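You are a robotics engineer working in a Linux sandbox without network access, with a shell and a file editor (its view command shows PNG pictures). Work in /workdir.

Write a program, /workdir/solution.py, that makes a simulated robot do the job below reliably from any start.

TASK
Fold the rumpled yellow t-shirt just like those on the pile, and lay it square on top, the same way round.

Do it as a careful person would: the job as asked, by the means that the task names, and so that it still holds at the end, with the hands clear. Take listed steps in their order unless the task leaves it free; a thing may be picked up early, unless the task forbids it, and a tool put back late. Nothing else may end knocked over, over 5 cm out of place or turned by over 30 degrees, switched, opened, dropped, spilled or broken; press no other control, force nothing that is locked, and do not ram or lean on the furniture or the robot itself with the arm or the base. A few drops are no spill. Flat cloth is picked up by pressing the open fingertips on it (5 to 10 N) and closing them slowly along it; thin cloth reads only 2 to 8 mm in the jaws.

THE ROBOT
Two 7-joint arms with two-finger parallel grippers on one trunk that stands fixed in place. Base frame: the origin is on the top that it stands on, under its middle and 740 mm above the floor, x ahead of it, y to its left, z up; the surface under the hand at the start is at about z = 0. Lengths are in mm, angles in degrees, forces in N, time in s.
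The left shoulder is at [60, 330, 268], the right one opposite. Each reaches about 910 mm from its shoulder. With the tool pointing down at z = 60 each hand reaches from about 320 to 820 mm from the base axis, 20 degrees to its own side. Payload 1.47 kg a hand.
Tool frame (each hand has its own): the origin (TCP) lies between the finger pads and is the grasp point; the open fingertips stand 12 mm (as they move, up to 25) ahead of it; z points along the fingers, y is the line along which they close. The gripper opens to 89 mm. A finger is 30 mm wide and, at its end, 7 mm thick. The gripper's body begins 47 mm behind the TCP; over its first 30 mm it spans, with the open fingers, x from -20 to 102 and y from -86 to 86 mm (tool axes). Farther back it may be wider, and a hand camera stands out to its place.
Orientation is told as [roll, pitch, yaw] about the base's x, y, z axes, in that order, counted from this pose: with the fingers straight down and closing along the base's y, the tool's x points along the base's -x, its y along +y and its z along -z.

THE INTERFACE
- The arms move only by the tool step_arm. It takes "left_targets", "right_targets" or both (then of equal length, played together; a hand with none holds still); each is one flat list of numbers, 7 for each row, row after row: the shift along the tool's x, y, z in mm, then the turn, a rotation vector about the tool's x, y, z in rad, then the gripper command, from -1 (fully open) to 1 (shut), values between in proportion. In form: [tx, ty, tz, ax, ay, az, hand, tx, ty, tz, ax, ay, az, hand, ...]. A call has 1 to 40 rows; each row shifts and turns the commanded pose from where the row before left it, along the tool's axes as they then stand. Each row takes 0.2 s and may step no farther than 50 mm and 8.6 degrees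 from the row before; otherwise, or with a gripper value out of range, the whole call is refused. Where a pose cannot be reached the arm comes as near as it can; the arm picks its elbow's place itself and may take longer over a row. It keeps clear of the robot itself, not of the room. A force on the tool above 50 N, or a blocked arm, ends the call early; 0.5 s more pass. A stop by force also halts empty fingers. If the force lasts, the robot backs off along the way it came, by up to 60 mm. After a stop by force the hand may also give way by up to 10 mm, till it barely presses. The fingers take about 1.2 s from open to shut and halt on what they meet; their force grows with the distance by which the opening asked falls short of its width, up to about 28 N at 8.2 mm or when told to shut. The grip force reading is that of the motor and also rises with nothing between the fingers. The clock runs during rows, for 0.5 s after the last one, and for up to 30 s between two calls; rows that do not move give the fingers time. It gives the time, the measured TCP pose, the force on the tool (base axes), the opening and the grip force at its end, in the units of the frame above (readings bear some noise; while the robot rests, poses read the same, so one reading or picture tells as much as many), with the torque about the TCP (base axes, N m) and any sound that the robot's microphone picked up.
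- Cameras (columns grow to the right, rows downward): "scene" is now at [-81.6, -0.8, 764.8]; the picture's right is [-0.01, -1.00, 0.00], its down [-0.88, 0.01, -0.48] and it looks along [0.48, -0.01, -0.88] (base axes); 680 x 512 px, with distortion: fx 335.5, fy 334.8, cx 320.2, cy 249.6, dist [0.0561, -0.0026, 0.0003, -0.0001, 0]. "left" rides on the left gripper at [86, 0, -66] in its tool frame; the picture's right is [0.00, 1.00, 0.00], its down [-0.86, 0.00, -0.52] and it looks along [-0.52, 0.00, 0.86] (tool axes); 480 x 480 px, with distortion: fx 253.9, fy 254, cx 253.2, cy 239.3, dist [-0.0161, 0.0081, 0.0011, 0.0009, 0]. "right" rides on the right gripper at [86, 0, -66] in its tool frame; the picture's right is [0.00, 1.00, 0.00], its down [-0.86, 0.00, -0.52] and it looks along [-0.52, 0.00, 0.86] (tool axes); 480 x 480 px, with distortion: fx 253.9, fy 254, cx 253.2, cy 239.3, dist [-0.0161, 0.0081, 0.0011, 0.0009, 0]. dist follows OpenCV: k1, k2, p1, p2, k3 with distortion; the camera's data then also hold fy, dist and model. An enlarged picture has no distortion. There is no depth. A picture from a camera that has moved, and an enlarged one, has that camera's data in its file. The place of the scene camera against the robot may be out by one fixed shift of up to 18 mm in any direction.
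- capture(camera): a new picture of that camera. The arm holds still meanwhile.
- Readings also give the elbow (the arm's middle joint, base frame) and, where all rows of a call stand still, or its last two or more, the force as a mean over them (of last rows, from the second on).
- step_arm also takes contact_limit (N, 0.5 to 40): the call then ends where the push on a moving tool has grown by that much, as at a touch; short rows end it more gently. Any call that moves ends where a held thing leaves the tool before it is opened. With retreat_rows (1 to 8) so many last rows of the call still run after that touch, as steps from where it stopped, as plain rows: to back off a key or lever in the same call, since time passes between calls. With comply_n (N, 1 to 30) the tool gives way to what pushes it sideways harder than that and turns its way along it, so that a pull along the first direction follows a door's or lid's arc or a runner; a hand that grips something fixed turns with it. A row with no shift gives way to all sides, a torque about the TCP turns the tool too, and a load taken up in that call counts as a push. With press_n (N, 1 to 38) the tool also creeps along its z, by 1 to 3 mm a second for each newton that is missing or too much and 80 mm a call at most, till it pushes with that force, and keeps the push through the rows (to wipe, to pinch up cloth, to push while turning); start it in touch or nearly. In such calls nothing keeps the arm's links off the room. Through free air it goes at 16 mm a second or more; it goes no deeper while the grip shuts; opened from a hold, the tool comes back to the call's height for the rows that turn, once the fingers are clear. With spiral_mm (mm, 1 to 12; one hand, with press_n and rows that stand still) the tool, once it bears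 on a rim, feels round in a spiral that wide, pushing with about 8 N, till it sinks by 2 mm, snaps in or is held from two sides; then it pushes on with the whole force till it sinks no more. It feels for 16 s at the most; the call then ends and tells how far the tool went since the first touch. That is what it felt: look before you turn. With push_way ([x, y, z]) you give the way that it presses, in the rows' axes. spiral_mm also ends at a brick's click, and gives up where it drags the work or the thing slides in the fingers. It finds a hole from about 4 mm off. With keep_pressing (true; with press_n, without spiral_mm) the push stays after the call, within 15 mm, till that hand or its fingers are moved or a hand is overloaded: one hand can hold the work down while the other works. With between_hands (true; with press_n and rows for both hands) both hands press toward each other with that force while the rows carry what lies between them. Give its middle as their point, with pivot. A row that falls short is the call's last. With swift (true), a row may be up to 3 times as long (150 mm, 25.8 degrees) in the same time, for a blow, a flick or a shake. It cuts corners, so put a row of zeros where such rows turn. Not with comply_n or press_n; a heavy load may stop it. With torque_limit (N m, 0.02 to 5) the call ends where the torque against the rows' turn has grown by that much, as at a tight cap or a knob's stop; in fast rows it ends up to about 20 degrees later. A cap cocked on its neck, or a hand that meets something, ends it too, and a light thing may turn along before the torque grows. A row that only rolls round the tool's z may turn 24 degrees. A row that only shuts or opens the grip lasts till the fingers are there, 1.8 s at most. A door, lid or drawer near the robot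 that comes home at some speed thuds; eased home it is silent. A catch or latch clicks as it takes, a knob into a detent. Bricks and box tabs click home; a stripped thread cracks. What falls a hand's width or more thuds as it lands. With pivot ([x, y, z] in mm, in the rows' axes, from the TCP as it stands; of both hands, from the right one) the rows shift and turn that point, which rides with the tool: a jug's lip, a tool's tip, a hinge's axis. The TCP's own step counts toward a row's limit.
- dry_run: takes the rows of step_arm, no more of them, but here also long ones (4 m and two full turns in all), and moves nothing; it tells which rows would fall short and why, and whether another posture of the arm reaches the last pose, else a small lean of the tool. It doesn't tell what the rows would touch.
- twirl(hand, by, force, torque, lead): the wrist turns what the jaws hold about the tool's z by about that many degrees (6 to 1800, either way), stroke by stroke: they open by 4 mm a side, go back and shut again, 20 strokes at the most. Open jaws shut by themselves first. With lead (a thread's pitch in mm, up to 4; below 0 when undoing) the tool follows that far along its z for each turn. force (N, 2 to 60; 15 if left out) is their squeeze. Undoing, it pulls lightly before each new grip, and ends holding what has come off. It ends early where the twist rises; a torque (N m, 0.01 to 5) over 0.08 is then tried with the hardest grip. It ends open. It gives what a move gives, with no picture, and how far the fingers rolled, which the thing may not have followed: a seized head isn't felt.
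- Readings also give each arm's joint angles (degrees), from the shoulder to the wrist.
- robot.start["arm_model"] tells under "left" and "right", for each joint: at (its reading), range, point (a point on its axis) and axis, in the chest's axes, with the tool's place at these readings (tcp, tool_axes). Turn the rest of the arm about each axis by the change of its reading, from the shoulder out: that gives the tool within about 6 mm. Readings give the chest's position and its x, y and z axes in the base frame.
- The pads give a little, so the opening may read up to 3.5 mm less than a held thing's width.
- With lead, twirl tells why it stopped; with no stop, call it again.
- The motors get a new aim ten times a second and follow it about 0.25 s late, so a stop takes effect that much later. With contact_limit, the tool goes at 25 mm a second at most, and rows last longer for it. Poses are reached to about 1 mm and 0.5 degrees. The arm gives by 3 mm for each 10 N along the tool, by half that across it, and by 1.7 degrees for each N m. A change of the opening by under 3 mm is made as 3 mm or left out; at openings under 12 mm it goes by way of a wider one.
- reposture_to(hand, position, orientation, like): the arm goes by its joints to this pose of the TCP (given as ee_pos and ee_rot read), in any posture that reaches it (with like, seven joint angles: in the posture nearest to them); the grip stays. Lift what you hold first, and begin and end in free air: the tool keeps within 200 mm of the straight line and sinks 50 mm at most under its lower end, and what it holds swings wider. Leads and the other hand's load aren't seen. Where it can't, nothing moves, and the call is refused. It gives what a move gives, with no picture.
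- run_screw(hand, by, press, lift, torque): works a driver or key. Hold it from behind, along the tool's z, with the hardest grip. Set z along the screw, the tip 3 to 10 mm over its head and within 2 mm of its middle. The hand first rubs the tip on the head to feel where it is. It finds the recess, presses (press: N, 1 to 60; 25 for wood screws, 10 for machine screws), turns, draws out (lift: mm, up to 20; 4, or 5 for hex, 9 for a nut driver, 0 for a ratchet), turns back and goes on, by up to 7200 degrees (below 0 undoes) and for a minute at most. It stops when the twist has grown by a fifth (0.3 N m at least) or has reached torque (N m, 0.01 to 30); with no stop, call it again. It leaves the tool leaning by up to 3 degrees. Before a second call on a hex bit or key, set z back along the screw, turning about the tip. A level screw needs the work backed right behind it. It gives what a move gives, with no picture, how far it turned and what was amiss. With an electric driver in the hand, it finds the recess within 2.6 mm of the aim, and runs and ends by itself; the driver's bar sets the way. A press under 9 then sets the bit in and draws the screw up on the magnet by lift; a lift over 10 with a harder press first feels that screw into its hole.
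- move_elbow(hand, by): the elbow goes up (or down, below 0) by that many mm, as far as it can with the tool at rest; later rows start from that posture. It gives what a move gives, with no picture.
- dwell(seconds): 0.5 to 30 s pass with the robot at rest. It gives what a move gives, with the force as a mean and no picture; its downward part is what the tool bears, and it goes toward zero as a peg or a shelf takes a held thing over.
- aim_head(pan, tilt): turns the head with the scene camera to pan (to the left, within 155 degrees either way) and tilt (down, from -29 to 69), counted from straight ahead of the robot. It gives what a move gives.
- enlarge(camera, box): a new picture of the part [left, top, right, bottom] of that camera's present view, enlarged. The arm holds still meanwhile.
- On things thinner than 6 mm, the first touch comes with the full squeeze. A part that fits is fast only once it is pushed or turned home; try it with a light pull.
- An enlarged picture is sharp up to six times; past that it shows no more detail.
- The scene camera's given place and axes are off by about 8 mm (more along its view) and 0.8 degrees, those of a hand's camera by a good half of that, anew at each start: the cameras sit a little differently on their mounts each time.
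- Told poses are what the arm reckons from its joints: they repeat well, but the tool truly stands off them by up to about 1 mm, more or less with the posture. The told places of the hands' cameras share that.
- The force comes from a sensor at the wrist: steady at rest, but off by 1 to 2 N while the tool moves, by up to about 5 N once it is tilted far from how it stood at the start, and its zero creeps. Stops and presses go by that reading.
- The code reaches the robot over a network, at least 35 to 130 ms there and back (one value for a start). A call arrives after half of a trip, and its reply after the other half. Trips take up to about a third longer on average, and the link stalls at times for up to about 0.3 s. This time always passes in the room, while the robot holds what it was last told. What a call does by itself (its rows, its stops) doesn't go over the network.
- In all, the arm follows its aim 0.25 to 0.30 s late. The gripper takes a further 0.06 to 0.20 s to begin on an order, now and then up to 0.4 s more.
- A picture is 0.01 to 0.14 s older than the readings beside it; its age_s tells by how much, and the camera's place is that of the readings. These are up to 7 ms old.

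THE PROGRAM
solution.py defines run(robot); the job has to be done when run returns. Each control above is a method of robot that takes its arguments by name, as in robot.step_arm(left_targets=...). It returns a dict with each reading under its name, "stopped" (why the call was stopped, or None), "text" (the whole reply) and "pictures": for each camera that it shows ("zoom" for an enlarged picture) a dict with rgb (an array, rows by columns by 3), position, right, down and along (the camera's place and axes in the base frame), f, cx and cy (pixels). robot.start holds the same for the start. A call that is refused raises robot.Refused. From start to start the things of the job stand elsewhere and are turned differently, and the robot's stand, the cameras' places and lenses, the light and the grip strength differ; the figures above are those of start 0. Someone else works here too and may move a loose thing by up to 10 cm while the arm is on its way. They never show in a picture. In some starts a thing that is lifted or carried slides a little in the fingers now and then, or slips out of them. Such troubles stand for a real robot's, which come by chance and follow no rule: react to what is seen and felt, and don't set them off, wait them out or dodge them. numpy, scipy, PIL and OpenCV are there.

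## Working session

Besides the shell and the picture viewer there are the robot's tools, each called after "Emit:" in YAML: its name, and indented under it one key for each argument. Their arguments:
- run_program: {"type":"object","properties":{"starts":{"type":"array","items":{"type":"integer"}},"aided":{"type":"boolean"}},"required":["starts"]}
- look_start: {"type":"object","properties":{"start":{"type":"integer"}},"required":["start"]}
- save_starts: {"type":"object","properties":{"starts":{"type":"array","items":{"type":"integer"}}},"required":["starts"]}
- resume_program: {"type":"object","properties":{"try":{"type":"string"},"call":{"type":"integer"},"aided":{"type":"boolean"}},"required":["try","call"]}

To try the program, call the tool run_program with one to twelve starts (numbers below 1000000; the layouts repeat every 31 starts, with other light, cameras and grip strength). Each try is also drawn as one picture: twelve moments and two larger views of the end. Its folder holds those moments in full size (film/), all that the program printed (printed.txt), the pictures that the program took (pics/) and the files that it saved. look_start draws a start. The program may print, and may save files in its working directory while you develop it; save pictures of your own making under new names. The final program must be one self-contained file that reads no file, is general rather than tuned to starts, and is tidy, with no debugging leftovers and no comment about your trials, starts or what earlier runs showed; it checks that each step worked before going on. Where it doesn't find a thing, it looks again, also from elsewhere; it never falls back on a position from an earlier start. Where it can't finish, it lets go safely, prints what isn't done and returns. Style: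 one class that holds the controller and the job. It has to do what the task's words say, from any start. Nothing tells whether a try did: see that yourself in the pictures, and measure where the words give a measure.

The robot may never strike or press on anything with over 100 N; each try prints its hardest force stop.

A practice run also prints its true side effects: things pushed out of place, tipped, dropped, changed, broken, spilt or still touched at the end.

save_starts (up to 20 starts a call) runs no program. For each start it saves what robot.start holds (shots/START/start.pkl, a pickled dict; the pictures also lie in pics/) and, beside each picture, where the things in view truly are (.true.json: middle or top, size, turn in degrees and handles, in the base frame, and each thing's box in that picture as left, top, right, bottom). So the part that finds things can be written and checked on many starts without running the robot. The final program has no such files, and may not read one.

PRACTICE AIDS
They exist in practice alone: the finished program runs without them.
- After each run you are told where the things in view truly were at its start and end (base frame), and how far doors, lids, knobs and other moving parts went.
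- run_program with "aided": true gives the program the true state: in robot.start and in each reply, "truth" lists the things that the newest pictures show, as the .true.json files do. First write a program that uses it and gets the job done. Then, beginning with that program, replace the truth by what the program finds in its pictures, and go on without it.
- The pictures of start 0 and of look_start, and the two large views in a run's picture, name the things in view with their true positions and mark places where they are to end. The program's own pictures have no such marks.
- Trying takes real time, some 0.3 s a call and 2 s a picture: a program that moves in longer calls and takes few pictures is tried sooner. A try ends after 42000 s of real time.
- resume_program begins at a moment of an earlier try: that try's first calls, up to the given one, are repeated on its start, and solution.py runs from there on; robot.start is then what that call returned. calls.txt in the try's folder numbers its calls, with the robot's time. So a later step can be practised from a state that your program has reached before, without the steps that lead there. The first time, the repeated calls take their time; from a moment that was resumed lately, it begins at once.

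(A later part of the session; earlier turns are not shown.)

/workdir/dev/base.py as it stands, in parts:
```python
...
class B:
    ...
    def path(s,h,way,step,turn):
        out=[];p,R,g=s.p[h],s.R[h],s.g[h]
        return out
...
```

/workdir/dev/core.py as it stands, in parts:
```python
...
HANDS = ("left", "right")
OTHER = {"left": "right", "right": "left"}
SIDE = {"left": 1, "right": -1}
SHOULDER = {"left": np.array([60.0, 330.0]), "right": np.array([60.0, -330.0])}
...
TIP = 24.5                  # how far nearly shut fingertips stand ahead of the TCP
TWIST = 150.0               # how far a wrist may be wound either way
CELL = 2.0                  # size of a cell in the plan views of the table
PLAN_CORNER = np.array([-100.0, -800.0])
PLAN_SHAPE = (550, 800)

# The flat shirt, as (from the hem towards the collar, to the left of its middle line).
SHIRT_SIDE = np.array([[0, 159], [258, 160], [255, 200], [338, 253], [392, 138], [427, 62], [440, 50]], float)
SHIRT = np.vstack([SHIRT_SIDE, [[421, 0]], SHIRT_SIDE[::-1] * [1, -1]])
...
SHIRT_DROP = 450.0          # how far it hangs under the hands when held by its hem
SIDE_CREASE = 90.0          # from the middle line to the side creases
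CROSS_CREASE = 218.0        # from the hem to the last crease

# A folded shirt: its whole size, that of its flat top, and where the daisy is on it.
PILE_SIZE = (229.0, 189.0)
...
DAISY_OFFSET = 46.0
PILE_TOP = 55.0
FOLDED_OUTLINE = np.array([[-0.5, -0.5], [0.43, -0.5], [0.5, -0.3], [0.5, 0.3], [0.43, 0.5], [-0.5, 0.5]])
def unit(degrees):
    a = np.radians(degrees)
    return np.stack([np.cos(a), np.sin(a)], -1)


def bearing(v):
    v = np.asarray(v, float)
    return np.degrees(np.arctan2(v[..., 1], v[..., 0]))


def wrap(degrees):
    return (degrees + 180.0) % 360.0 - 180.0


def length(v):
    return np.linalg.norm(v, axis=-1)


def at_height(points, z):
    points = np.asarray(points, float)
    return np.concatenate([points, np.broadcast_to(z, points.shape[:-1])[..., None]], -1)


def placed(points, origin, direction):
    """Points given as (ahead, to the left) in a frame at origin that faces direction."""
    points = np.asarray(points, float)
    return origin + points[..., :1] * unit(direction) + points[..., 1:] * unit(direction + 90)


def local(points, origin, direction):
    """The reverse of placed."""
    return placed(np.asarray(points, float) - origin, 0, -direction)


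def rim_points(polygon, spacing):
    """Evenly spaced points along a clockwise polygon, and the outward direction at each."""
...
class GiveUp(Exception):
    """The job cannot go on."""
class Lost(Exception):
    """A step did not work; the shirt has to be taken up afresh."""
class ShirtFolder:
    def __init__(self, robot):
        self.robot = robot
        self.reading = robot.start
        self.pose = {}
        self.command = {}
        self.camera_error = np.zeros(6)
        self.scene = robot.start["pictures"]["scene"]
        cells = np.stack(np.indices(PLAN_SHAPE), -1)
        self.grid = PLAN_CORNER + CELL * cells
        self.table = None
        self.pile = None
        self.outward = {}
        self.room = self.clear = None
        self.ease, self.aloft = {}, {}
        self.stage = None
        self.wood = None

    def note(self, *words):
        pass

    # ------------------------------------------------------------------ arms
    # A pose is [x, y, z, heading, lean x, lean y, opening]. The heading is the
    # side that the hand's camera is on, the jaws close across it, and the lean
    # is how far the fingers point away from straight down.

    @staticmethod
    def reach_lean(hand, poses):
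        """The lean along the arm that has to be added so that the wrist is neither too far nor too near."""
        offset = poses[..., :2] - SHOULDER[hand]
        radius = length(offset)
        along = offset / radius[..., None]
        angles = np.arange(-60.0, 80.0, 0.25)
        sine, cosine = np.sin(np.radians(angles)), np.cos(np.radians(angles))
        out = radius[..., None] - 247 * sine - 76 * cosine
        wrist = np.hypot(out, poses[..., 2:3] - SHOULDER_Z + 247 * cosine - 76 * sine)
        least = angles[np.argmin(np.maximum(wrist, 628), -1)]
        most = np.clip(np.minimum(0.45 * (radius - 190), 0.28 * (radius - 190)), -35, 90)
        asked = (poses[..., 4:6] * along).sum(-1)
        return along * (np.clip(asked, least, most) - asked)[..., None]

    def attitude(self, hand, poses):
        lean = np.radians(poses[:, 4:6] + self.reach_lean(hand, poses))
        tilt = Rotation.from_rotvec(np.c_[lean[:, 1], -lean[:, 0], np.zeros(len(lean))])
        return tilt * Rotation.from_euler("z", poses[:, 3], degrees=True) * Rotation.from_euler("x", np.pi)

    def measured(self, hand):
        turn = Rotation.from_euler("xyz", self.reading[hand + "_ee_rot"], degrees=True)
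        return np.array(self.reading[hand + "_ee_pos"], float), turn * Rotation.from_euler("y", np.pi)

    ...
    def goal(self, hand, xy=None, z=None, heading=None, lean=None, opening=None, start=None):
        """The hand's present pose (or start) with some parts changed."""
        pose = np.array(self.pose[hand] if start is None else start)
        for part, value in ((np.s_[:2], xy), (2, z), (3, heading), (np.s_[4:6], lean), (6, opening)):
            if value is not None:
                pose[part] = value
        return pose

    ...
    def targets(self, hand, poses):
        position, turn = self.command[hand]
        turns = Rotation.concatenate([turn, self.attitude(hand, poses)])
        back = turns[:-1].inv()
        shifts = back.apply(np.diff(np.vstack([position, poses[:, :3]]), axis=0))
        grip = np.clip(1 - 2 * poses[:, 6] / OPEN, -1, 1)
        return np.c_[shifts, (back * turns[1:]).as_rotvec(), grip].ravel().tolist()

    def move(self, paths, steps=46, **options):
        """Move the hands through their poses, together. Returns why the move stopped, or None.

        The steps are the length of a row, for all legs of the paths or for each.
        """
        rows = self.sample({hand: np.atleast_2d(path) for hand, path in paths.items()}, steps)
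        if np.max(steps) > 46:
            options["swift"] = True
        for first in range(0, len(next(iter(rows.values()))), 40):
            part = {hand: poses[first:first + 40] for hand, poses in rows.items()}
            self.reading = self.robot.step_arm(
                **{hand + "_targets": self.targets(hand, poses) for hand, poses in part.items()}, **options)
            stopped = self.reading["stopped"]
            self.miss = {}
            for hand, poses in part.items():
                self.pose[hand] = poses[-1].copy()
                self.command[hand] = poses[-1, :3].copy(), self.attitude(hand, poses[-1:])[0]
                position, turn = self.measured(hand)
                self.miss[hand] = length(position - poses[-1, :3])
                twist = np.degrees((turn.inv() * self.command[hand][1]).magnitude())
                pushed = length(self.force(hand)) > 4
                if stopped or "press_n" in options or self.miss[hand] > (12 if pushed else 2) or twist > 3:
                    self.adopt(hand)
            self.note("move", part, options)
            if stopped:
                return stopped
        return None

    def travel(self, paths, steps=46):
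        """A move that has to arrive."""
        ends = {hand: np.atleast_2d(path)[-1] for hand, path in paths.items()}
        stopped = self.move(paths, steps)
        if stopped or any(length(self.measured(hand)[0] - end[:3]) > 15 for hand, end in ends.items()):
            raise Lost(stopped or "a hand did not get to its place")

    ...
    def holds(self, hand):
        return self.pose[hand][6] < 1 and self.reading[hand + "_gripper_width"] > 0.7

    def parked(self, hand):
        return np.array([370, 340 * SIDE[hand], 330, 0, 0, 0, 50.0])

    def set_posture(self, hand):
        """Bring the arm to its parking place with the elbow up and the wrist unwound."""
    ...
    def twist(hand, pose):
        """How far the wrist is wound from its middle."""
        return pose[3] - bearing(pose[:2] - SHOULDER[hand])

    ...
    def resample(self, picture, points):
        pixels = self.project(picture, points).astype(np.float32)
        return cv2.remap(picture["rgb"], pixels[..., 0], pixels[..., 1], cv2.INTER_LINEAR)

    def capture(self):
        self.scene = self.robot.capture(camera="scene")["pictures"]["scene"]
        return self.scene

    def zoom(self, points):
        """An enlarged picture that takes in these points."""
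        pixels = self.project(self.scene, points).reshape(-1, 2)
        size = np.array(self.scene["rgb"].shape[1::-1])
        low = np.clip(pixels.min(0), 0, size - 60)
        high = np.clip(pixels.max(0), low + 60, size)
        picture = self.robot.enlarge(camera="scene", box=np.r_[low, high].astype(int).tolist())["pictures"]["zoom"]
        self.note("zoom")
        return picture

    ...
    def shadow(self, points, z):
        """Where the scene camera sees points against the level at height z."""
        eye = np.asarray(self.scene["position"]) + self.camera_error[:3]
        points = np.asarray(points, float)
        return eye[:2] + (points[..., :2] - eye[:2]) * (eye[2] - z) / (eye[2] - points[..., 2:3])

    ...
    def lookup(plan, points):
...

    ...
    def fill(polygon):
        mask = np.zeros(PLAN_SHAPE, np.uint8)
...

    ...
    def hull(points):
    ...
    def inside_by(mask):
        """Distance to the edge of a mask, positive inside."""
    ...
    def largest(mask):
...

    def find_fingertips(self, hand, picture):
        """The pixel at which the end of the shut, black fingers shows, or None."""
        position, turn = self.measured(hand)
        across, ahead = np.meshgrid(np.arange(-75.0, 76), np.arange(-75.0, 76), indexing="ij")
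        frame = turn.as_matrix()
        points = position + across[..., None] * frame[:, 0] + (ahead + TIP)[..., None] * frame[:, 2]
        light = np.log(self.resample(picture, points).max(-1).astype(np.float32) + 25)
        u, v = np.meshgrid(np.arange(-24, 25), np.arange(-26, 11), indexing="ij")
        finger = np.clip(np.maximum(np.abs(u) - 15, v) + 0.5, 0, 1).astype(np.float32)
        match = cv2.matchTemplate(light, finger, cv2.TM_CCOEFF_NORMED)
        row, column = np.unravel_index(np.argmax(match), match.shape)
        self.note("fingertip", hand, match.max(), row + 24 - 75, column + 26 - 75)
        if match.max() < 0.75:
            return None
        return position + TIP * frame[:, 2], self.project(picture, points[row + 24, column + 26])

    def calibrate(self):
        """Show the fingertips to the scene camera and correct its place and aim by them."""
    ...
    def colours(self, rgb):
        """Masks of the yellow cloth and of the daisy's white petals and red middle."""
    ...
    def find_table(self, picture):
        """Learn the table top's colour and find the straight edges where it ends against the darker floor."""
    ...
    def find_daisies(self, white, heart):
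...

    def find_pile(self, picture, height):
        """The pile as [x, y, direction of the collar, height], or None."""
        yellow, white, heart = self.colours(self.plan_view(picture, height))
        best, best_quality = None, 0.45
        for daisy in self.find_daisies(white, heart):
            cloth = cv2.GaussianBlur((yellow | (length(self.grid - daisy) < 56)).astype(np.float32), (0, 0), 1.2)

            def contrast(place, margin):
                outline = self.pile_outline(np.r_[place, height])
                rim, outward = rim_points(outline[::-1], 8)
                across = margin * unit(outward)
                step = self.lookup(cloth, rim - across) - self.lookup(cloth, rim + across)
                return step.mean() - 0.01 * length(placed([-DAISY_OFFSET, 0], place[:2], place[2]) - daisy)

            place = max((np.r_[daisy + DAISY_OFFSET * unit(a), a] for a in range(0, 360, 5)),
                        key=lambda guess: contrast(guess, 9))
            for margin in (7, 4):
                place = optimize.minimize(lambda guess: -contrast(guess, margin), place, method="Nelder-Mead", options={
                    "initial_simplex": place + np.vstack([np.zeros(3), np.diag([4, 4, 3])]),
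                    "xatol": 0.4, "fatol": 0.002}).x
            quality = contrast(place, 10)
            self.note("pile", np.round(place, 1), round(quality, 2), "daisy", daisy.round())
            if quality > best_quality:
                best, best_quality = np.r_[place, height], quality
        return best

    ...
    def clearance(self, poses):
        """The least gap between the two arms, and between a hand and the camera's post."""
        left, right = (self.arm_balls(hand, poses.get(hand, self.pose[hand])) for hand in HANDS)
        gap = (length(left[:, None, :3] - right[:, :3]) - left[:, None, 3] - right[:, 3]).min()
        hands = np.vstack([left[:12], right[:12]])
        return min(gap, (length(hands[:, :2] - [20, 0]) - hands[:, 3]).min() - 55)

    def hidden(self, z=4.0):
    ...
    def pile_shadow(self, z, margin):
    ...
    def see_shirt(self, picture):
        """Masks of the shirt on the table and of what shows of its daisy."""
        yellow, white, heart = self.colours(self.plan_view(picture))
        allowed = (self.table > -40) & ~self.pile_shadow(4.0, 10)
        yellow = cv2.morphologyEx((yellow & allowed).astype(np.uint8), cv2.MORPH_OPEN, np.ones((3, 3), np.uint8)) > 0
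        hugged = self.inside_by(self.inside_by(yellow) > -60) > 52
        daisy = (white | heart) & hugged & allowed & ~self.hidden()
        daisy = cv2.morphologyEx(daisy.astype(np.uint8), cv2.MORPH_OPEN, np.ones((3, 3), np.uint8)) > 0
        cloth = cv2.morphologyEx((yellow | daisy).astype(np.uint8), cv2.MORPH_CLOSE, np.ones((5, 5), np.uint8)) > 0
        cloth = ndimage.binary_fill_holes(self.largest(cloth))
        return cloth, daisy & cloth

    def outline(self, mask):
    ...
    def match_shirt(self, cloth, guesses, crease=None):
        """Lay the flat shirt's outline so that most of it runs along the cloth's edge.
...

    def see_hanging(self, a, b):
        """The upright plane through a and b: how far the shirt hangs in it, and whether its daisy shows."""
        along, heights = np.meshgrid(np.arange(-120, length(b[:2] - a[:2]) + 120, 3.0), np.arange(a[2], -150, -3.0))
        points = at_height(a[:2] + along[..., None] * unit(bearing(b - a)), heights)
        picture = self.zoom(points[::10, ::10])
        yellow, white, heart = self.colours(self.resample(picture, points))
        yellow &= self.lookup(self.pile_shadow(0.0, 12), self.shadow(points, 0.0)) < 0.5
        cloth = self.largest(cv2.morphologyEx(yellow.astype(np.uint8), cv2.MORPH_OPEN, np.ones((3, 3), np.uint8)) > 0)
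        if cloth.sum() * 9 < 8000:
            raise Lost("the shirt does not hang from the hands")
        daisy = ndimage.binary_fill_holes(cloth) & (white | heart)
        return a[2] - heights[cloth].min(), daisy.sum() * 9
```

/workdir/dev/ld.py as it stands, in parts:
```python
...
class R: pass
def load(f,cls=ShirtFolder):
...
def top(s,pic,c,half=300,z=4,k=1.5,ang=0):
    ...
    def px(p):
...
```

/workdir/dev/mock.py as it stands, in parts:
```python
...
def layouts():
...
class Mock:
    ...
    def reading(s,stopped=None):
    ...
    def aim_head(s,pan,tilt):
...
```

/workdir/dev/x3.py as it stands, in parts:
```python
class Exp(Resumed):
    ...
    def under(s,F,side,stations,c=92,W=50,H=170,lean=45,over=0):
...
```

```bash
cd /workdir; ls runs/013_start30/pics; cat dev/mont.py dev/ld.py dev/t4.py dev/mkres.py; cd dev; python3 mont.py 3 560 $(ls ../runs/013_start30/pics/*zoom.png | tail -4) $(ls ../runs/013_start30/pics/*left.png | tail -1) $(ls ../runs/013_start30/film/*.png | tail -3 | head -1)
```

```text
114_zoom.json
114_zoom.png
115_scene.json
115_scene.png
124_zoom.json
124_zoom.png
132_zoom.json
132_zoom.png
137_zoom.json
137_zoom.png
138_left.json
138_left.png
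139_right.json
139_right.png
145_zoom.json
145_zoom.png
import sys,glob,cv2,numpy as np,os
def mont(files,cols,w,out='/tmp/a.png'):
    ims=[]
    for f in files:
        im=cv2.imread(f) if isinstance(f,str) else f
        h=int(w*0.755); s=min(w/im.shape[1],h/im.shape[0])
        r=cv2.resize(im,None,fx=s,fy=s,interpolation=cv2.INTER_AREA)
        c=np.zeros((h,w,3),'uint8');c[:r.shape[0],:r.shape[1]]=r[:h,:w]
        if isinstance(f,str):
            p=f.split('/');cv2.putText(c,[x for x in p if 'start' in x][0][4:]+' '+p[-1][:-4],(3,14),0,0.5,(255,255,0),1)
        ims.append(c)
    while len(ims)%cols: ims.append(ims[0]*0)
    cv2.imwrite(out,np.vstack([np.hstack(ims[i:i+cols]) for i in range(0,len(ims),cols)]))
if __name__=='__main__':
    mont(sys.argv[3:],int(sys.argv[1]),int(sys.argv[2]))
import pickle,numpy as np,cv2,sys
sys.path.insert(0,'/workdir/dev')
from core import *
class R: pass
def load(f,cls=ShirtFolder):
    d=pickle.load(open(f,'rb')); r=R(); r.start=dict(d['reading'],pictures={'scene':d['scene']})
    s=cls(r); s.camera_error=d['err']; s.wood=d['wood']; s.pile=d['pile']; s.pose=d['pose']; s.table=d['table'].astype(float)
    return s,d
def top(s,pic,c,half=300,z=4,k=1.5,ang=0):
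    u,v=np.meshgrid(np.arange(half,-half,-1/k),np.arange(half,-half,-1/k),indexing='ij')
    P=placed(np.stack([u,v],-1),np.array(c,float),ang); im=np.ascontiguousarray(s.resample(pic,at_height(P,z))[...,::-1])
    def px(p):
        q=np.asarray(p,float)[...,:2]-c; return np.round(np.stack([half-q@unit(ang+90),half-q@unit(ang)],-1)*k).astype(int)
    return im,px
import pickle,numpy as np,time,cv2
exec(open('/workdir/dev/core.py').read()+open('/workdir/dev/job.py').read())
L=pickle.load(open('/workdir/dev/layouts.pkl','rb'))
class R: pass
ims=[]
for k in range(31):
    r=R(); r.start={'pictures':{'scene':{'position':np.array([-70,0,775.])}}}
    s=ShirtFolder(r); s.table=np.full(PLAN_SHAPE,500.)
    T=np.array(L[k]['table']); c=T.mean(0)
    for a,b in zip(T,np.roll(T,-1,0)):
        n=unit(bearing(b-a)+90); n*=np.sign(n@(a-c)); s.table=np.minimum(s.table,(a-s.grid)@n)
    s.pile=np.r_[L[k]['pile'],55]; t=time.time(); s.map_room(); t1=time.time()
    N=[]; s.note=lambda *w:N.append(w)
    A,B=s.place_to_fold(True),s.place_to_fold(False); t2=time.time()
    print(k,s.carrier()[0],'far',A[0].astype(int),round(A[1]),int(N[0][3].min()),N[0][3].argmin(),'near',B[0].astype(int),round(B[1]),int(N[1][3].min()),N[1][3].argmin(),'drape',s.stage.astype(int),'draw',s.place_to_draw('left').astype(int),s.place_to_draw('right').astype(int))
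    im=np.full((250,330,3),255,'uint8'); px=lambda P:np.round(np.c_[165-np.array(P)[:,1]/4,215-np.array(P)[:,0]/4]).astype('int32')
    cv2.polylines(im,[px(T)],True,(0,0,0)); cv2.fillPoly(im,[px(placed(FOLDED_OUTLINE*PILE_SIZE,s.pile[:2],s.pile[2]))],(0,200,255))
    cv2.line(im,*map(tuple,px(placed([[0,0],[110,0]],s.pile[:2],s.pile[2]))),(0,0,0))
    for F,col in((A[0],(255,0,0)),(B[0],(0,0,255))): cv2.polylines(im,[px(placed(SHIRT,F[:2],F[2]))],True,col)
    for p in([60,330],[60,-330],[10,0]): cv2.circle(im,tuple(px([p])[0]),16,(100,100,100),-1)
    cv2.circle(im,tuple(px([L[k]['heap'][1]])[0]),3,(0,150,0),-1)
    cv2.putText(im,str(k),(3,20),0,.7,(0,0,0),2); ims.append(im)
ims+=[ims[0]*0]*5
cv2.imwrite('/tmp/a.png',np.vstack([np.hstack(ims[i:i+6]) for i in range(0,36,6)]))
print(t1-t,t2-t1)
"""usage: mkres.py PKL script.py : builds solution.py for a resume with the state of that dump"""
import sys,pickle,numpy as np
d=pickle.load(open(sys.argv[1],'rb'))
state=f"STATE=dict(err={d['err'].tolist()},wood={d['wood'].tolist()},pile={d['pile'].tolist()})\n"
boot='''
class Resumed(Logged):
    limit=2000
    def __init__(s,robot):
        st=robot.start; cap=robot.capture(camera='scene'); st.setdefault('pictures',{})['scene']=cap['pictures']['scene']
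        super().__init__(robot); s.reading=robot.dwell(seconds=0.5)
        s.camera_error=np.array(STATE['err']); s.pile=np.array(STATE['pile'])
        for h in HANDS: s.adopt(h); s.pose[h][6]=s.reading[h+'_gripper_width'] if s.reading[h+'_gripper_width']>20 else 0
        s.find_table(s.scene); s.wood=np.array(STATE['wood']); s.map_room()
    def cam(s,*hands):
        for h in hands: s.robot.capture(camera=h)
def run(robot):
    import traceback
    try: Exp(robot).script()
    except Exception: print(traceback.format_exc())
'''
src=''.join(open('/workdir/dev/'+f).read() for f in('core.py','job.py','log.py'))+state+boot+open(sys.argv[2]).read()
open('/workdir/solution.py','w').write(src)
```

View /tmp/a.png

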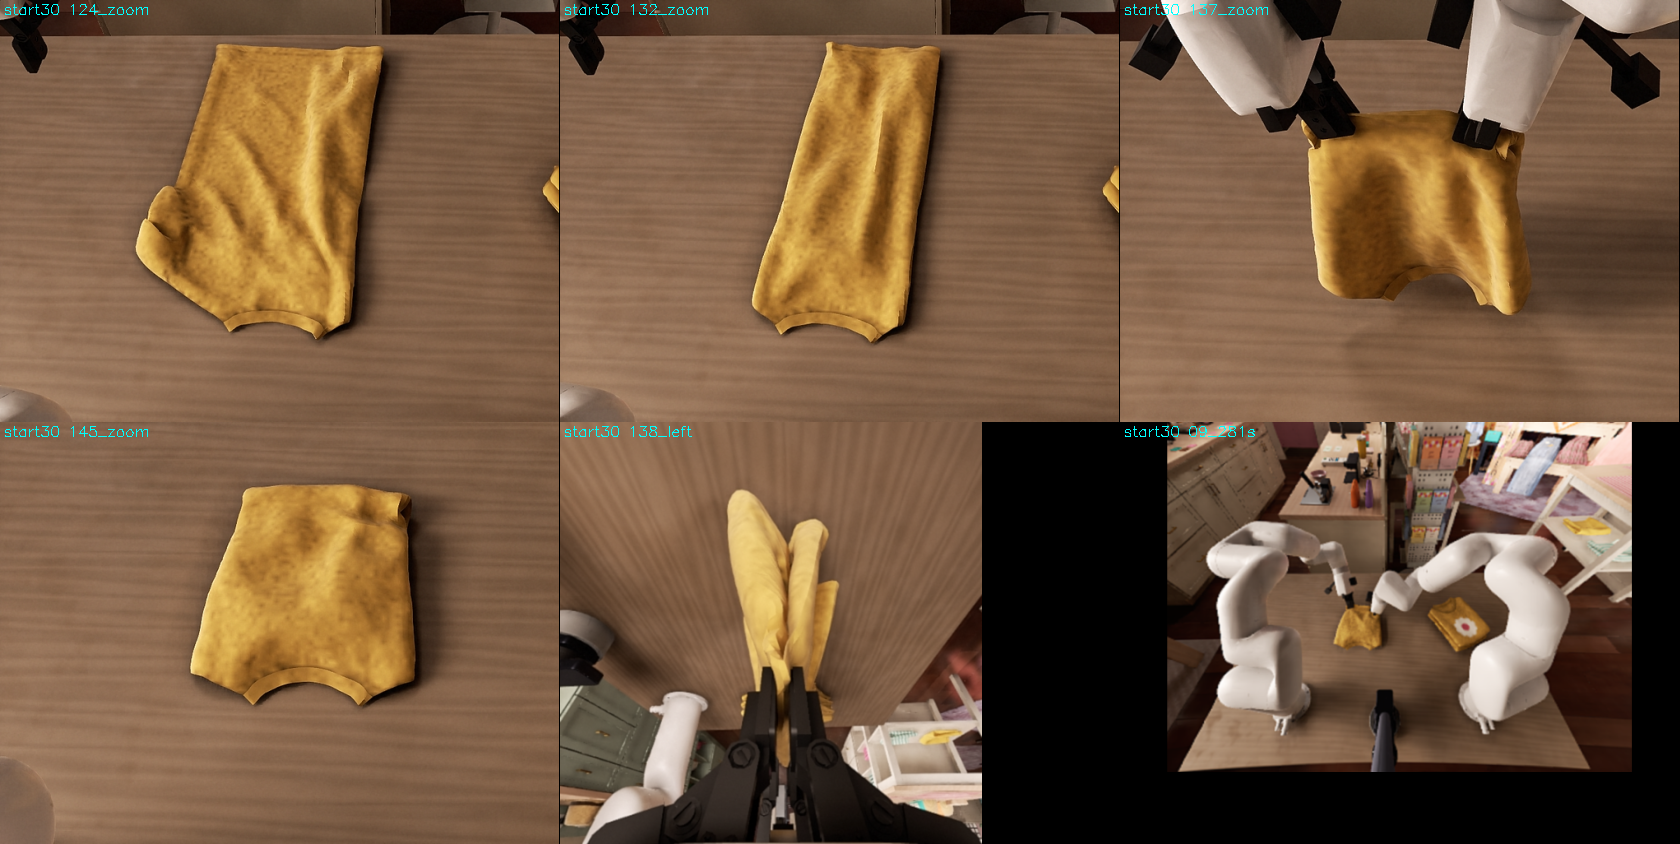

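```bash
cd /workdir/dev; cat > /tmp/m.py <<'E'
import sys; sys.path.insert(0,'/workdir/dev')
from ld import *
from mont import mont
ims=[]
for f,c,half in(('009_start30/L11',(450,110),300),('013_start30/L01',(450,110),300),('013_start30/L02',(450,110),300),('013_start30/L03',(370,115),170),('012_start30/L03',(370,115),170),('009_start30/P01',(363,-328),170)):
    s,d=load(f'/workdir/runs/{f}.pkl'); im,px=top(s,d['pic'],np.array(c,float),half,z=55 if 'P' in f else 12 if 'L03' in f else 4,k=255/half)
    for g in range(-600,800,50):
        cv2.line(im,tuple(px([g,-800])),tuple(px([g,800])),(255,255,255),1) if g%100==0 else 0
        cv2.line(im,tuple(px([0,g])),tuple(px([900,g])),(255,255,255),1) if g%100==0 else 0
    if f=='013_start30/L03':
        for p in([448,163],[439,61]): cv2.circle(im,tuple(px(p)),4,(0,0,255),-1)
    if 'L11' in f: cv2.polylines(im,[px(placed(SHIRT,np.array([669,98.]),175)).astype('int32')],True,(255,0,0))
    if 'P' in f: cv2.polylines(im,[px(placed(FOLDED_OUTLINE*PILE_SIZE,np.array([367,-325.]),27)).astype('int32')],True,(255,0,0))
    ims.append(im)
cv2.imwrite('/tmp/a.png',np.vstack([np.hstack(ims[:3]),np.hstack(ims[3:])]))
E
python3 /tmp/m.py
```

```text
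(no output)
```

View /tmp/a.png

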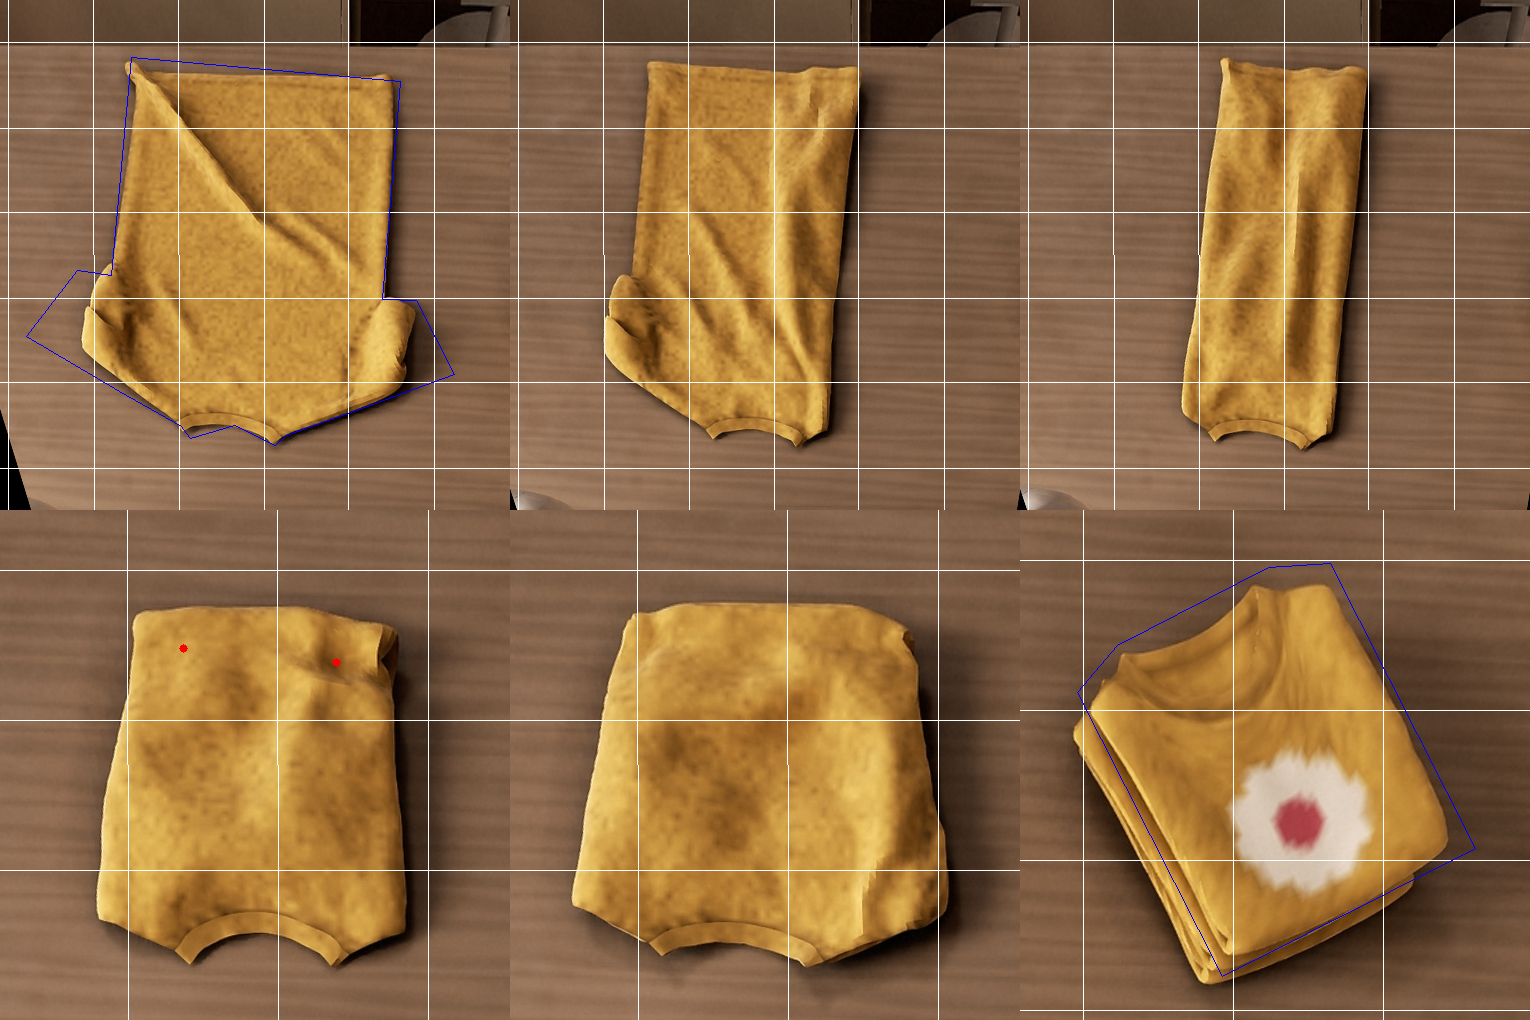

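```bash
cd /workdir; for s in 13 16 4; do echo == $s; head -28 runs/009_start$s/log.txt | grep -E "^t=|^ +[lr] |refus|fingertip|calib" | cut -c1-200; done; head -12 runs/009_start13/calls.txt; grep -n "420, 230" -A3 dev/core_v1.py; cat runs/006_start13/printed.txt | grep -E "^t=|^ +[lr] " | head -14 | cut -c1-200
```

```text
== 13
t=10.9 {'swift': True} rows=5 
     l [420, 230, 150, -18, 33, -81, 0] at [419.9, 229.8, 149.0] miss 1.0 F [-0.4, 0.1, -0.1] w 0.0 22.3 q [90, -25, -115, 153, 76, 66, -110]
     r [420, -230, 150, 18, 33, 81, 0] at [419.9, -229.5, 149.6] miss 0.6 F [-4.4, 0.0, 1.2] w 0.0 23.0 q [43, 28, -68, 153, 96, 111, -113]
fingertip left 0.9859246 3 -4
fingertip right 0.97777045 1 3
t=12.6 {'swift': True} rows=2 
     l [325, 125, 140, -13, 30, -86, 0] at [324.1, 125.4, 139.5] miss 1.1 F [0.1, -0.2, 0.0] w 0.0 22.0 q [115, 34, -114, 164, 92, 95, -74]
     r [325, -125, 140, 13, 30, 86, 0] at [324.8, -124.7, 139.8] miss 0.4 F [-3.1, 0.3, 0.9] w 0.0 23.0 q [114, 36, -113, 164, 93, 96, -74]
fingertip left 0.8728845 1 -2
fingertip right 0.8563412 0 5
t=14.9 {'swift': True} rows=2 
     l [430, 90, 130, -21, 27, -91, 0] at [428.6, 89.9, 128.7] miss 1.9 F [-0.4, -0.4, -0.3] w 0.0 22.2 q [56, 37, -52, 150, 122, 117, -109]
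     r [430, -90, 130, 21, 27, 91, 0] at [429.0, -89.5, 128.8] miss 1.6 F [-4.7, 0.2, 0.9] w 0.0 22.6 q [58, 39, -54, 151, 123, 118, -108]
fingertip left 0.9691902 2 -4
fingertip right 0.9675807 1 3
calibration [ 0.6  0.3 -0.2  0.8 -2.2  0.4  1.5 -1.8  0.7 -0.5 -0.7  0.4  0.4 -0.2
t=18.3 {'swift': True} rows=6 
     l [370, 340, 330, 0, 0, 0, 50] at [370.7, 339.6, 328.9] miss 1.4 F [-0.1, 0.0, 0.1] w 49.6 0.1 q [100, 60, -136, 127, 38, 102, -45]
     r [370, -340, 330, 0, 0, 0, 50] at [370.0, -338.5, 329.0] miss 1.8 F [0.1, -0.4, -0.1] w 49.6 0.1 q [98, 62, -136, 126, 40, 104, -47]
== 16
t=10.9 {'swift': True} rows=5 
     l [420, 230, 150, -18, 33, -81, 0] at [419.6, 230.7, 148.6] miss 1.6 F [-0.8, 1.5, -0.3] w 0.0 18.4 q [35, 22, -60, 152, 92, 104, -113]
     r [420, -230, 150, 18, 33, 81, 0] at [419.1, -230.2, 149.9] miss 0.9 F [-6.6, 0.9, 0.7] w 0.0 16.2 q [90, -25, -116, 153, 76, 67, -110]
fingertip left 0.9775497 1 6
fingertip right 0.9713101 -2 -11
t=12.4 {'swift': True} rows=2 
     l [325, 125, 140, -13, 30, -86, 0] at [324.3, 125.5, 138.7] miss 1.6 F [-0.4, 0.8, -0.6] w 0.0 17.9 q [48, -19, -44, 165, 74, 53, -70]
     r [325, -125, 140, 13, 30, 86, 0] at [323.6, -125.4, 139.9] miss 1.5 F [-5.3, 0.4, 0.3] w 0.0 16.6 q [115, 35, -114, 164, 92, 95, -74]
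fingertip left 0.9122896 2 8
fingertip right 0.8294372 -9 -7
t=14.5 {'swift': True} rows=2 
     l [430, 90, 130, -21, 27, -91, 0] at [429.8, 90.4, 128.8] miss 1.3 F [-1.1, 1.3, 0.1] w 0.0 17.4 q [42, 30, -40, 150, 116, 108, -113]
     r [430, -90, 130, 21, 27, 91, 0] at [427.2, -89.5, 129.1] miss 3.0 F [-6.9, 1.5, 1.2] w 0.0 16.2 q [56, 37, -52, 150, 121, 117, -109]
fingertip left 0.9615913 -2 7
fingertip right 0.94751704 0 -10
calibration [ 0.8  0.2  0.3  0.4 -1.9  1.1  0.2 -3.1  0.7  0.1 -0.5  0.1  0.8  0.9
t=17.0 {'swift': True} rows=6 
     l [370, 340, 330, 0, 0, 0, 50] at [370.3, 340.3, 331.0] miss 1.1 F [0.2, -0.1, 0.0] w 50.6 0.1 q [2, -33, -2, 130, -2, 83, 0]
     r [370, -340, 330, 0, 0, 0, 50] at [368.7, -340.6, 330.3] miss 1.5 F [0.0, -0.2, 0.6] w 50.6 0.0 q [101, 60, -136, 127, 38, 102, -45]
== 4
t=11.2 {'swift': True} rows=5 
     l [420, 230, 150, -18, 33, -81, 0] at [420.8, 230.2, 150.9] miss 1.2 F [1.3, -0.9, -1.1] w 0.0 21.8 q [36, 21, -60, 153, 93, 104, -113]
     r [420, -230, 150, 18, 33, 81, 0] at [420.3, -230.0, 149.4] miss 0.7 F [-0.2, 0.2, -0.7] w 0.0 21.9 q [88, -27, -113, 154, 75, 64, -109]
fingertip left 0.9549116 13 -5
fingertip right 0.9515591 5 6
t=12.9 {'swift': True} rows=2 
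     l [325, 125, 140, -13, 30, -86, 0] at [325.0, 125.1, 140.7] miss 0.7 F [0.6, -0.6, -0.3] w 0.0 21.4 q [49, -20, -45, 164, 74, 53, -69]
     r [325, -125, 140, 13, 30, 86, 0] at [324.8, -125.0, 139.9] miss 0.2 F [-1.0, 0.7, -0.9] w 0.0 22.0 q [58, -24, -54, 165, 71, 48, -68]
fingertip left 0.8844709 10 -8
fingertip right 0.820988 9 7
t=14.6 {'swift': True} rows=2 
     l [430, 90, 130, -21, 27, -91, 0] at [430.6, 89.7, 130.5] miss 0.8 F [1.5, -0.7, -1.0] w 0.0 22.1 q [43, 30, -41, 150, 116, 108, -113]
     r [430, -90, 130, 21, 27, 91, 0] at [430.5, -90.1, 129.9] miss 0.5 F [-0.7, 0.2, -1.1] w 0.0 22.0 q [54, 35, -50, 150, 120, 114, -110]
fingertip left 0.9474005 11 -4
fingertip right 0.9385255 5 8
calibration [ 1.1 -0.2 -1.   0.1 -1.6  1.5  1.  -0.1  0.  -0.1  0.4 -1.2 -0.4 -0.3
t=18.2 {'swift': True} rows=6 
     l [370, 340, 330, 0, 0, 0, 50] at [370.1, 338.9, 329.4] miss 1.3 F [0.0, -0.2, 0.0] w 50.0 0.0 q [2, -33, -3, 130, -2, 83, 0]
     r [370, -340, 330, 0, 0, 0, 50] at [370.1, -339.8, 329.3] miss 0.7 F [-0.1, 0.0, -0.1] w 50.0 0.1 q [6, -33, -6, 130, -3, 83, 2]
1 3.6 s reposture_to
2 7.3 s reposture_to
3 8.6 s aim_head
4 8.7 s capture
5 10.9 s step_arm
6 11.0 s enlarge
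7 12.6 s step_arm
8 12.8 s enlarge
9 14.9 s step_arm
10 15.0 s enlarge
11 18.3 s step_arm
12 18.5 s capture
299:        for x, y, z in ((420, 230, 150), (285, 110, 140), (430, 90, 130)):
300-            poses = {}
301-            for hand in HANDS:
302-                position = np.array([x, y * SIDE[hand], z], float)
```

```bash
cd /workdir/dev; cp core.py core_v2.py; python3 - <<'E'
import re
s=open('core.py').read()
def rep(a,b):
    global s
    assert s.count(a)==1,(s.count(a),a)
    s=s.replace(a,b)
rep('''SIDE_CREASE = 90.0          # from the middle line to the side creases
CROSS_CREASE = 218.0        # from the hem to the last crease
''','''DAISY = np.array([290.0, 0.0])
SIDE_CREASE = 86.0          # from the middle line to where a side is pinched
CREASE_ENDS = (14.0, 392.0)
CROSS_CREASE = 232.0        # from the collar's tips to the last crease
CROSS_GRIP = 38.0           # how far inside the folded sides that crease is pinched
''')
rep('''PLAN_SHAPE = (550, 800)
''','''PLAN_SHAPE = (550, 800)
HEAD_TILT = 52.0
''')
rep('''        self.stage = None
        self.wood = None
''','''        self.from_pile = None
        self.stage = None
        self.wood = None
        self.way = 1
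''')
rep('''            self.miss = {}
''','')
rep('''                self.miss[hand] = length(position - poses[-1, :3])
''','''                miss = length(position - poses[-1, :3])
''')
rep('self.miss[hand] > (12','miss > (12')
rep('''    def travel(self, paths, steps=46):''','''    def travel(self, paths, steps=46, tolerance=15):''')
rep('end[:3]) > 15 for','end[:3]) > tolerance for')
rep('''np.minimum(0.45 * (radius - 190), 0.28 * (radius - 190))''','''np.minimum(0.45 * (radius - 195), 0.28 * (radius - 195))''')
rep('''    def zoom(self, points):''','''    def aim(self, pan):
        self.reading = self.robot.aim_head(pan=pan, tilt=HEAD_TILT)
        return self.capture()

    def zoom(self, points):''')
rep('''    def find_pile(self, picture, height):
        """The pile as [x, y, direction of the collar, height], or None."""''','''    def find_pile(self, picture, height):
        """The pile as [x, y, direction of the collar, height], or None. Once known, it is sought near its place."""''')
rep('''        for daisy in self.find_daisies(white, heart):
''','''        for daisy in self.find_daisies(white, heart):
            if self.pile is not None and length(daisy - placed([-DAISY_OFFSET, 0], self.pile[:2], self.pile[2])) > 140:
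                continue
''')
rep('''        """The least gap between the two arms, and between a hand and the camera's post."""''','''        """The least gap between the two arms, and between a hand's body and the camera's post or the pile."""''')
rep('''        hands = np.vstack([left[:12], right[:12]])
        return min(gap, (length(hands[:, :2] - [20, 0]) - hands[:, 3]).min() - 55)
''','''        bodies = np.vstack([left[2:12], right[2:12]])
        from_post = length(bodies[:, :2] - [20, 0]) - 55
        from_pile = np.maximum(self.lookup(self.from_pile, bodies[:, :2]), bodies[:, 2] - self.pile[3])
        return min(gap, (np.minimum(from_post, from_pile) - bodies[:, 3]).min())
''')
rep('''        hugged = self.inside_by(self.inside_by(yellow) > -60) > 52
        daisy = (white | heart) & hugged & allowed & ~self.hidden()
        daisy = cv2.morphologyEx(daisy.astype(np.uint8), cv2.MORPH_OPEN, np.ones((3, 3), np.uint8)) > 0
''','''        daisy = self.hugged((white | heart) & allowed & ~self.hidden(), yellow)
''')
rep('''        yellow = cv2.morphologyEx((yellow & allowed).astype(np.uint8), cv2.MORPH_OPEN, np.ones((3, 3), np.uint8)) > 0
''','''        yellow = self.despeckled(yellow & allowed)
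''')
rep('''    def find_fingertips(''','''    @staticmethod
    def despeckled(mask):
        return cv2.morphologyEx(mask.astype(np.uint8), cv2.MORPH_OPEN, np.ones((3, 3), np.uint8)) > 0

    def hugged(self, mask, cloth):
        """The part of a mask that lies in the holes and narrow bays of the cloth."""
        return self.despeckled(mask & (self.inside_by(self.inside_by(cloth) > -60) > 52))

    def find_fingertips(''')
i=s.index('    def see_hanging')
s=s[:i]+'''    def see_hanging(self):
        """How far the shirt hangs under the hands, and whether its daisy faces the robot."""
        a, b = (self.pose[hand][:3] for hand in HANDS)
        along, heights = np.meshgrid(np.arange(-120, length(b - a) + 120, CELL), np.arange(a[2] + 70, -150, -CELL))
        points = at_height(a[:2] + along[..., None] * unit(bearing(b - a)), heights)
        picture = self.zoom(points[::10, ::10])
        yellow, white, heart = self.colours(self.resample(picture, points))
        yellow &= self.lookup(self.pile_shadow(0.0, 12), self.shadow(points, 0.0)) < 0.5
        cloth = self.largest(self.despeckled(yellow & (heights < a[2])))
        if cloth.sum() * CELL ** 2 < 8000:
            raise Lost("the shirt does not hang from the hands")
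        middle = (np.abs(along - length(b - a) / 2) < 110) & (heights < a[2] - 40)
        daisy = self.hugged((white | heart) & middle, cloth)
        self.note("hanging", round(length(b - a)), a[2] - heights[cloth].min(), daisy.sum() * CELL ** 2)
        return a[2] - heights[cloth].min(), daisy.sum() * CELL ** 2 > 900
'''
open('core.py','w').write(s)
E
cat > job.py <<'E'

    def edges(self, cloth, shirt, stations):
        """The cloth's edges at each distance from the hem: the left one under 1, the right one under -1."""
        across = np.arange(-300, 301.0)
        points = np.stack(np.meshgrid(stations, across, indexing="ij"), -1)
        inside = self.lookup(cloth, placed(points, shirt[:2], shirt[2])) > 0.5
        return {1: across[::-1][inside[:, ::-1].argmax(1)], -1: across[inside.argmax(1)]}

    def hem_corner(self, cloth, shirt, side):
        """The tip and direction of the cloth's corner at one end of the hem."""
        points = local(self.outline(cloth), shirt[:2], shirt[2])
        score = points @ unit(135 * side) - 2 * np.maximum(length(points - SHIRT_SIDE[0] * side) - 70, 0)
        return placed(points[score > score.max() - 3].mean(0), shirt[:2], shirt[2]), shirt[2] + 135 * side

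    def look(self, around):
        """Masks of the shirt and its daisy, from an enlarged picture that takes in the given points of the table."""
        picture = self.zoom(at_height(self.hull(around)[:, None] + 90 * unit(np.arange(0, 360, 45)), 0.0))
        cloth, daisy = self.see_shirt(picture)
        self.note("look", picture)
        if cloth.sum() * CELL ** 2 < 12000:
            raise Lost("the shirt is not where it was laid")
        return cloth, daisy

    def search(self, find):
        """What find(picture) gives; where that is None, it is tried with the head and the empty hands turned aside."""
        found = find(self.capture())
        if found is None:
            for pan, y in ((-25, 160), (25, 160), (0, 560)):
                self.move({hand: self.goal(hand, [340, y * SIDE[hand]]) for hand in HANDS}, 80)
                found = find(self.aim(pan))
                if found is not None:
                    break
            self.park()
            self.aim(0)
        return found

    def locate_shirt(self):
        """The mask of the shirt, wherever on the table it lies, or None."""
        def find(picture):
            cloth, _ = self.see_shirt(picture)
            return self.look(self.grid[cloth])[0] if cloth.sum() * CELL ** 2 > 14000 else None

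        return self.search(find)

    def locate_pile(self):
        """Find the pile, also after it has been moved, and map the room round it."""
        def find(picture):
            rough = self.find_pile(picture, PILE_TOP)
            if rough is None:
                return None
            picture = self.zoom(at_height(rough[:2] + 200 * unit(np.arange(0, 360, 45)), PILE_TOP))
            self.note("pile picture", picture)
            return self.find_pile(picture, PILE_TOP)

        pile, last = self.search(find), self.pile
        if pile is None:
            raise GiveUp("the pile is not in sight") if last is None else Lost("the pile is covered")
        self.pile = pile
        if last is None or length(pile[:2] - last[:2]) > 8:
            self.map_room()

    # -------------------------------------------------------------- planning
    # A frame is [x, y, direction]. Cloth that is laid out trails from the frame's origin along its
    # direction. Its way is 1 if the left hand is on the frame's left, else -1.

    def map_room(self):
        """Maps of how much room there is for cloth and for each hand, on the table and high above it."""
        self.from_pile = -self.inside_by(self.fill(placed(FOLDED_OUTLINE * PILE_SIZE, self.pile[:2], self.pile[2])))
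        from_post = length(self.grid - [30, 0])
        radius = {hand: length(self.grid - SHOULDER[hand]) for hand in HANDS}
        self.clear = np.minimum.reduce([self.from_pile - 20, from_post - 70, radius["left"] - 80, radius["right"] - 80,
                                        self.grid[..., 0] - 60])
        self.room = np.minimum.reduce([self.clear, self.table + 5, -self.inside_by(self.pile_shadow(4.0, 10))])
        for hand in HANDS:
            self.aloft[hand] = np.minimum.reduce([radius[OTHER[hand]] - 210, from_post - 135, radius[hand] - 165,
                                                  0.6 * (790 - radius[hand]), self.grid[..., 0] - 100])
            self.ease[hand] = np.minimum.reduce([self.aloft[hand], self.from_pile - 55, self.table - 15])
        self.way = max((1, -1), key=lambda way: self.arms_apart({
            hand: placed([0, 100 * way * SIDE[hand]], self.pile[:2], self.pile[2]) for hand in HANDS}))
        self.stage = self.place_to_drape(480, 280, 1)

    @staticmethod
    def arms_apart(points):
        """How far, seen from above, hands at these points stay on their own side of each other's arm."""
        gaps = []
        for hand in HANDS:
            reach = points[hand] - SHOULDER[hand]
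            other = local(points[OTHER[hand]], SHOULDER[hand], bearing(reach))
            gaps.append(np.maximum(other[..., 0] - length(reach), 0) - SIDE[hand] * other[..., 1])
        return np.minimum(*gaps)

    def best_place(self, liked, turns, margins):
        """The frame, facing liked plus one of the turns, that leaves the most room; and what its lack of room costs.

        margins(at, apart) lists the margins. at(map, points) is the map's least value at points of the
        frame, and apart(points) is the room between the arms with each hand at its point.
        """
        origins = self.grid[100:420:6, 160:641:6].reshape(-1, 2)
        best = None
        for turn in turns:
            def at(plan, points):
                cells = np.round((placed(points, origins[:, None], liked + turn) - PLAN_CORNER) / CELL).astype(int)
                return plan[tuple(np.clip(cells[..., i], 0, PLAN_SHAPE[i] - 1) for i in (0, 1))].min(-1)

            def apart(points):
                return self.arms_apart({hand: placed(points[hand], origins, liked + turn) for hand in HANDS}) - 110

            values = np.array(margins(at, apart))
            cost = (np.maximum(45 - values, 0) ** 2 + 6 * np.minimum(values, 0) ** 2).sum(0)
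            cost += 0.01 * origins[:, 1] ** 2 + 0.5 * turn ** 2
            i = np.argmin(cost)
            if best is None or cost[i] < best[1]:
                best = np.r_[origins[i], liked + turn], cost[i], values[:, i]
        self.note("place", best[0], round(best[1]), best[2].round())
        return best[:2]

    def place_to_draw(self, hand):
        """Where one hand can drag the hanging shirt out, from the frame's origin along its direction."""
        from_other = length(self.grid - self.parked(OTHER[hand])[:2]) - 190
        return self.best_place(90 * SIDE[hand], np.arange(-60, 61, 15), lambda at, apart: [
            at(self.room, [[x, y] for x in (-30, 100, 200) for y in (-100, 100)]), at(self.clear, [[300, 0]]) + 25,
            at(self.aloft[hand], [[0, 0]]) - 70, at(self.aloft[hand], [[DRAW, 0]]) - 30, at(from_other, [[0, 0]]),
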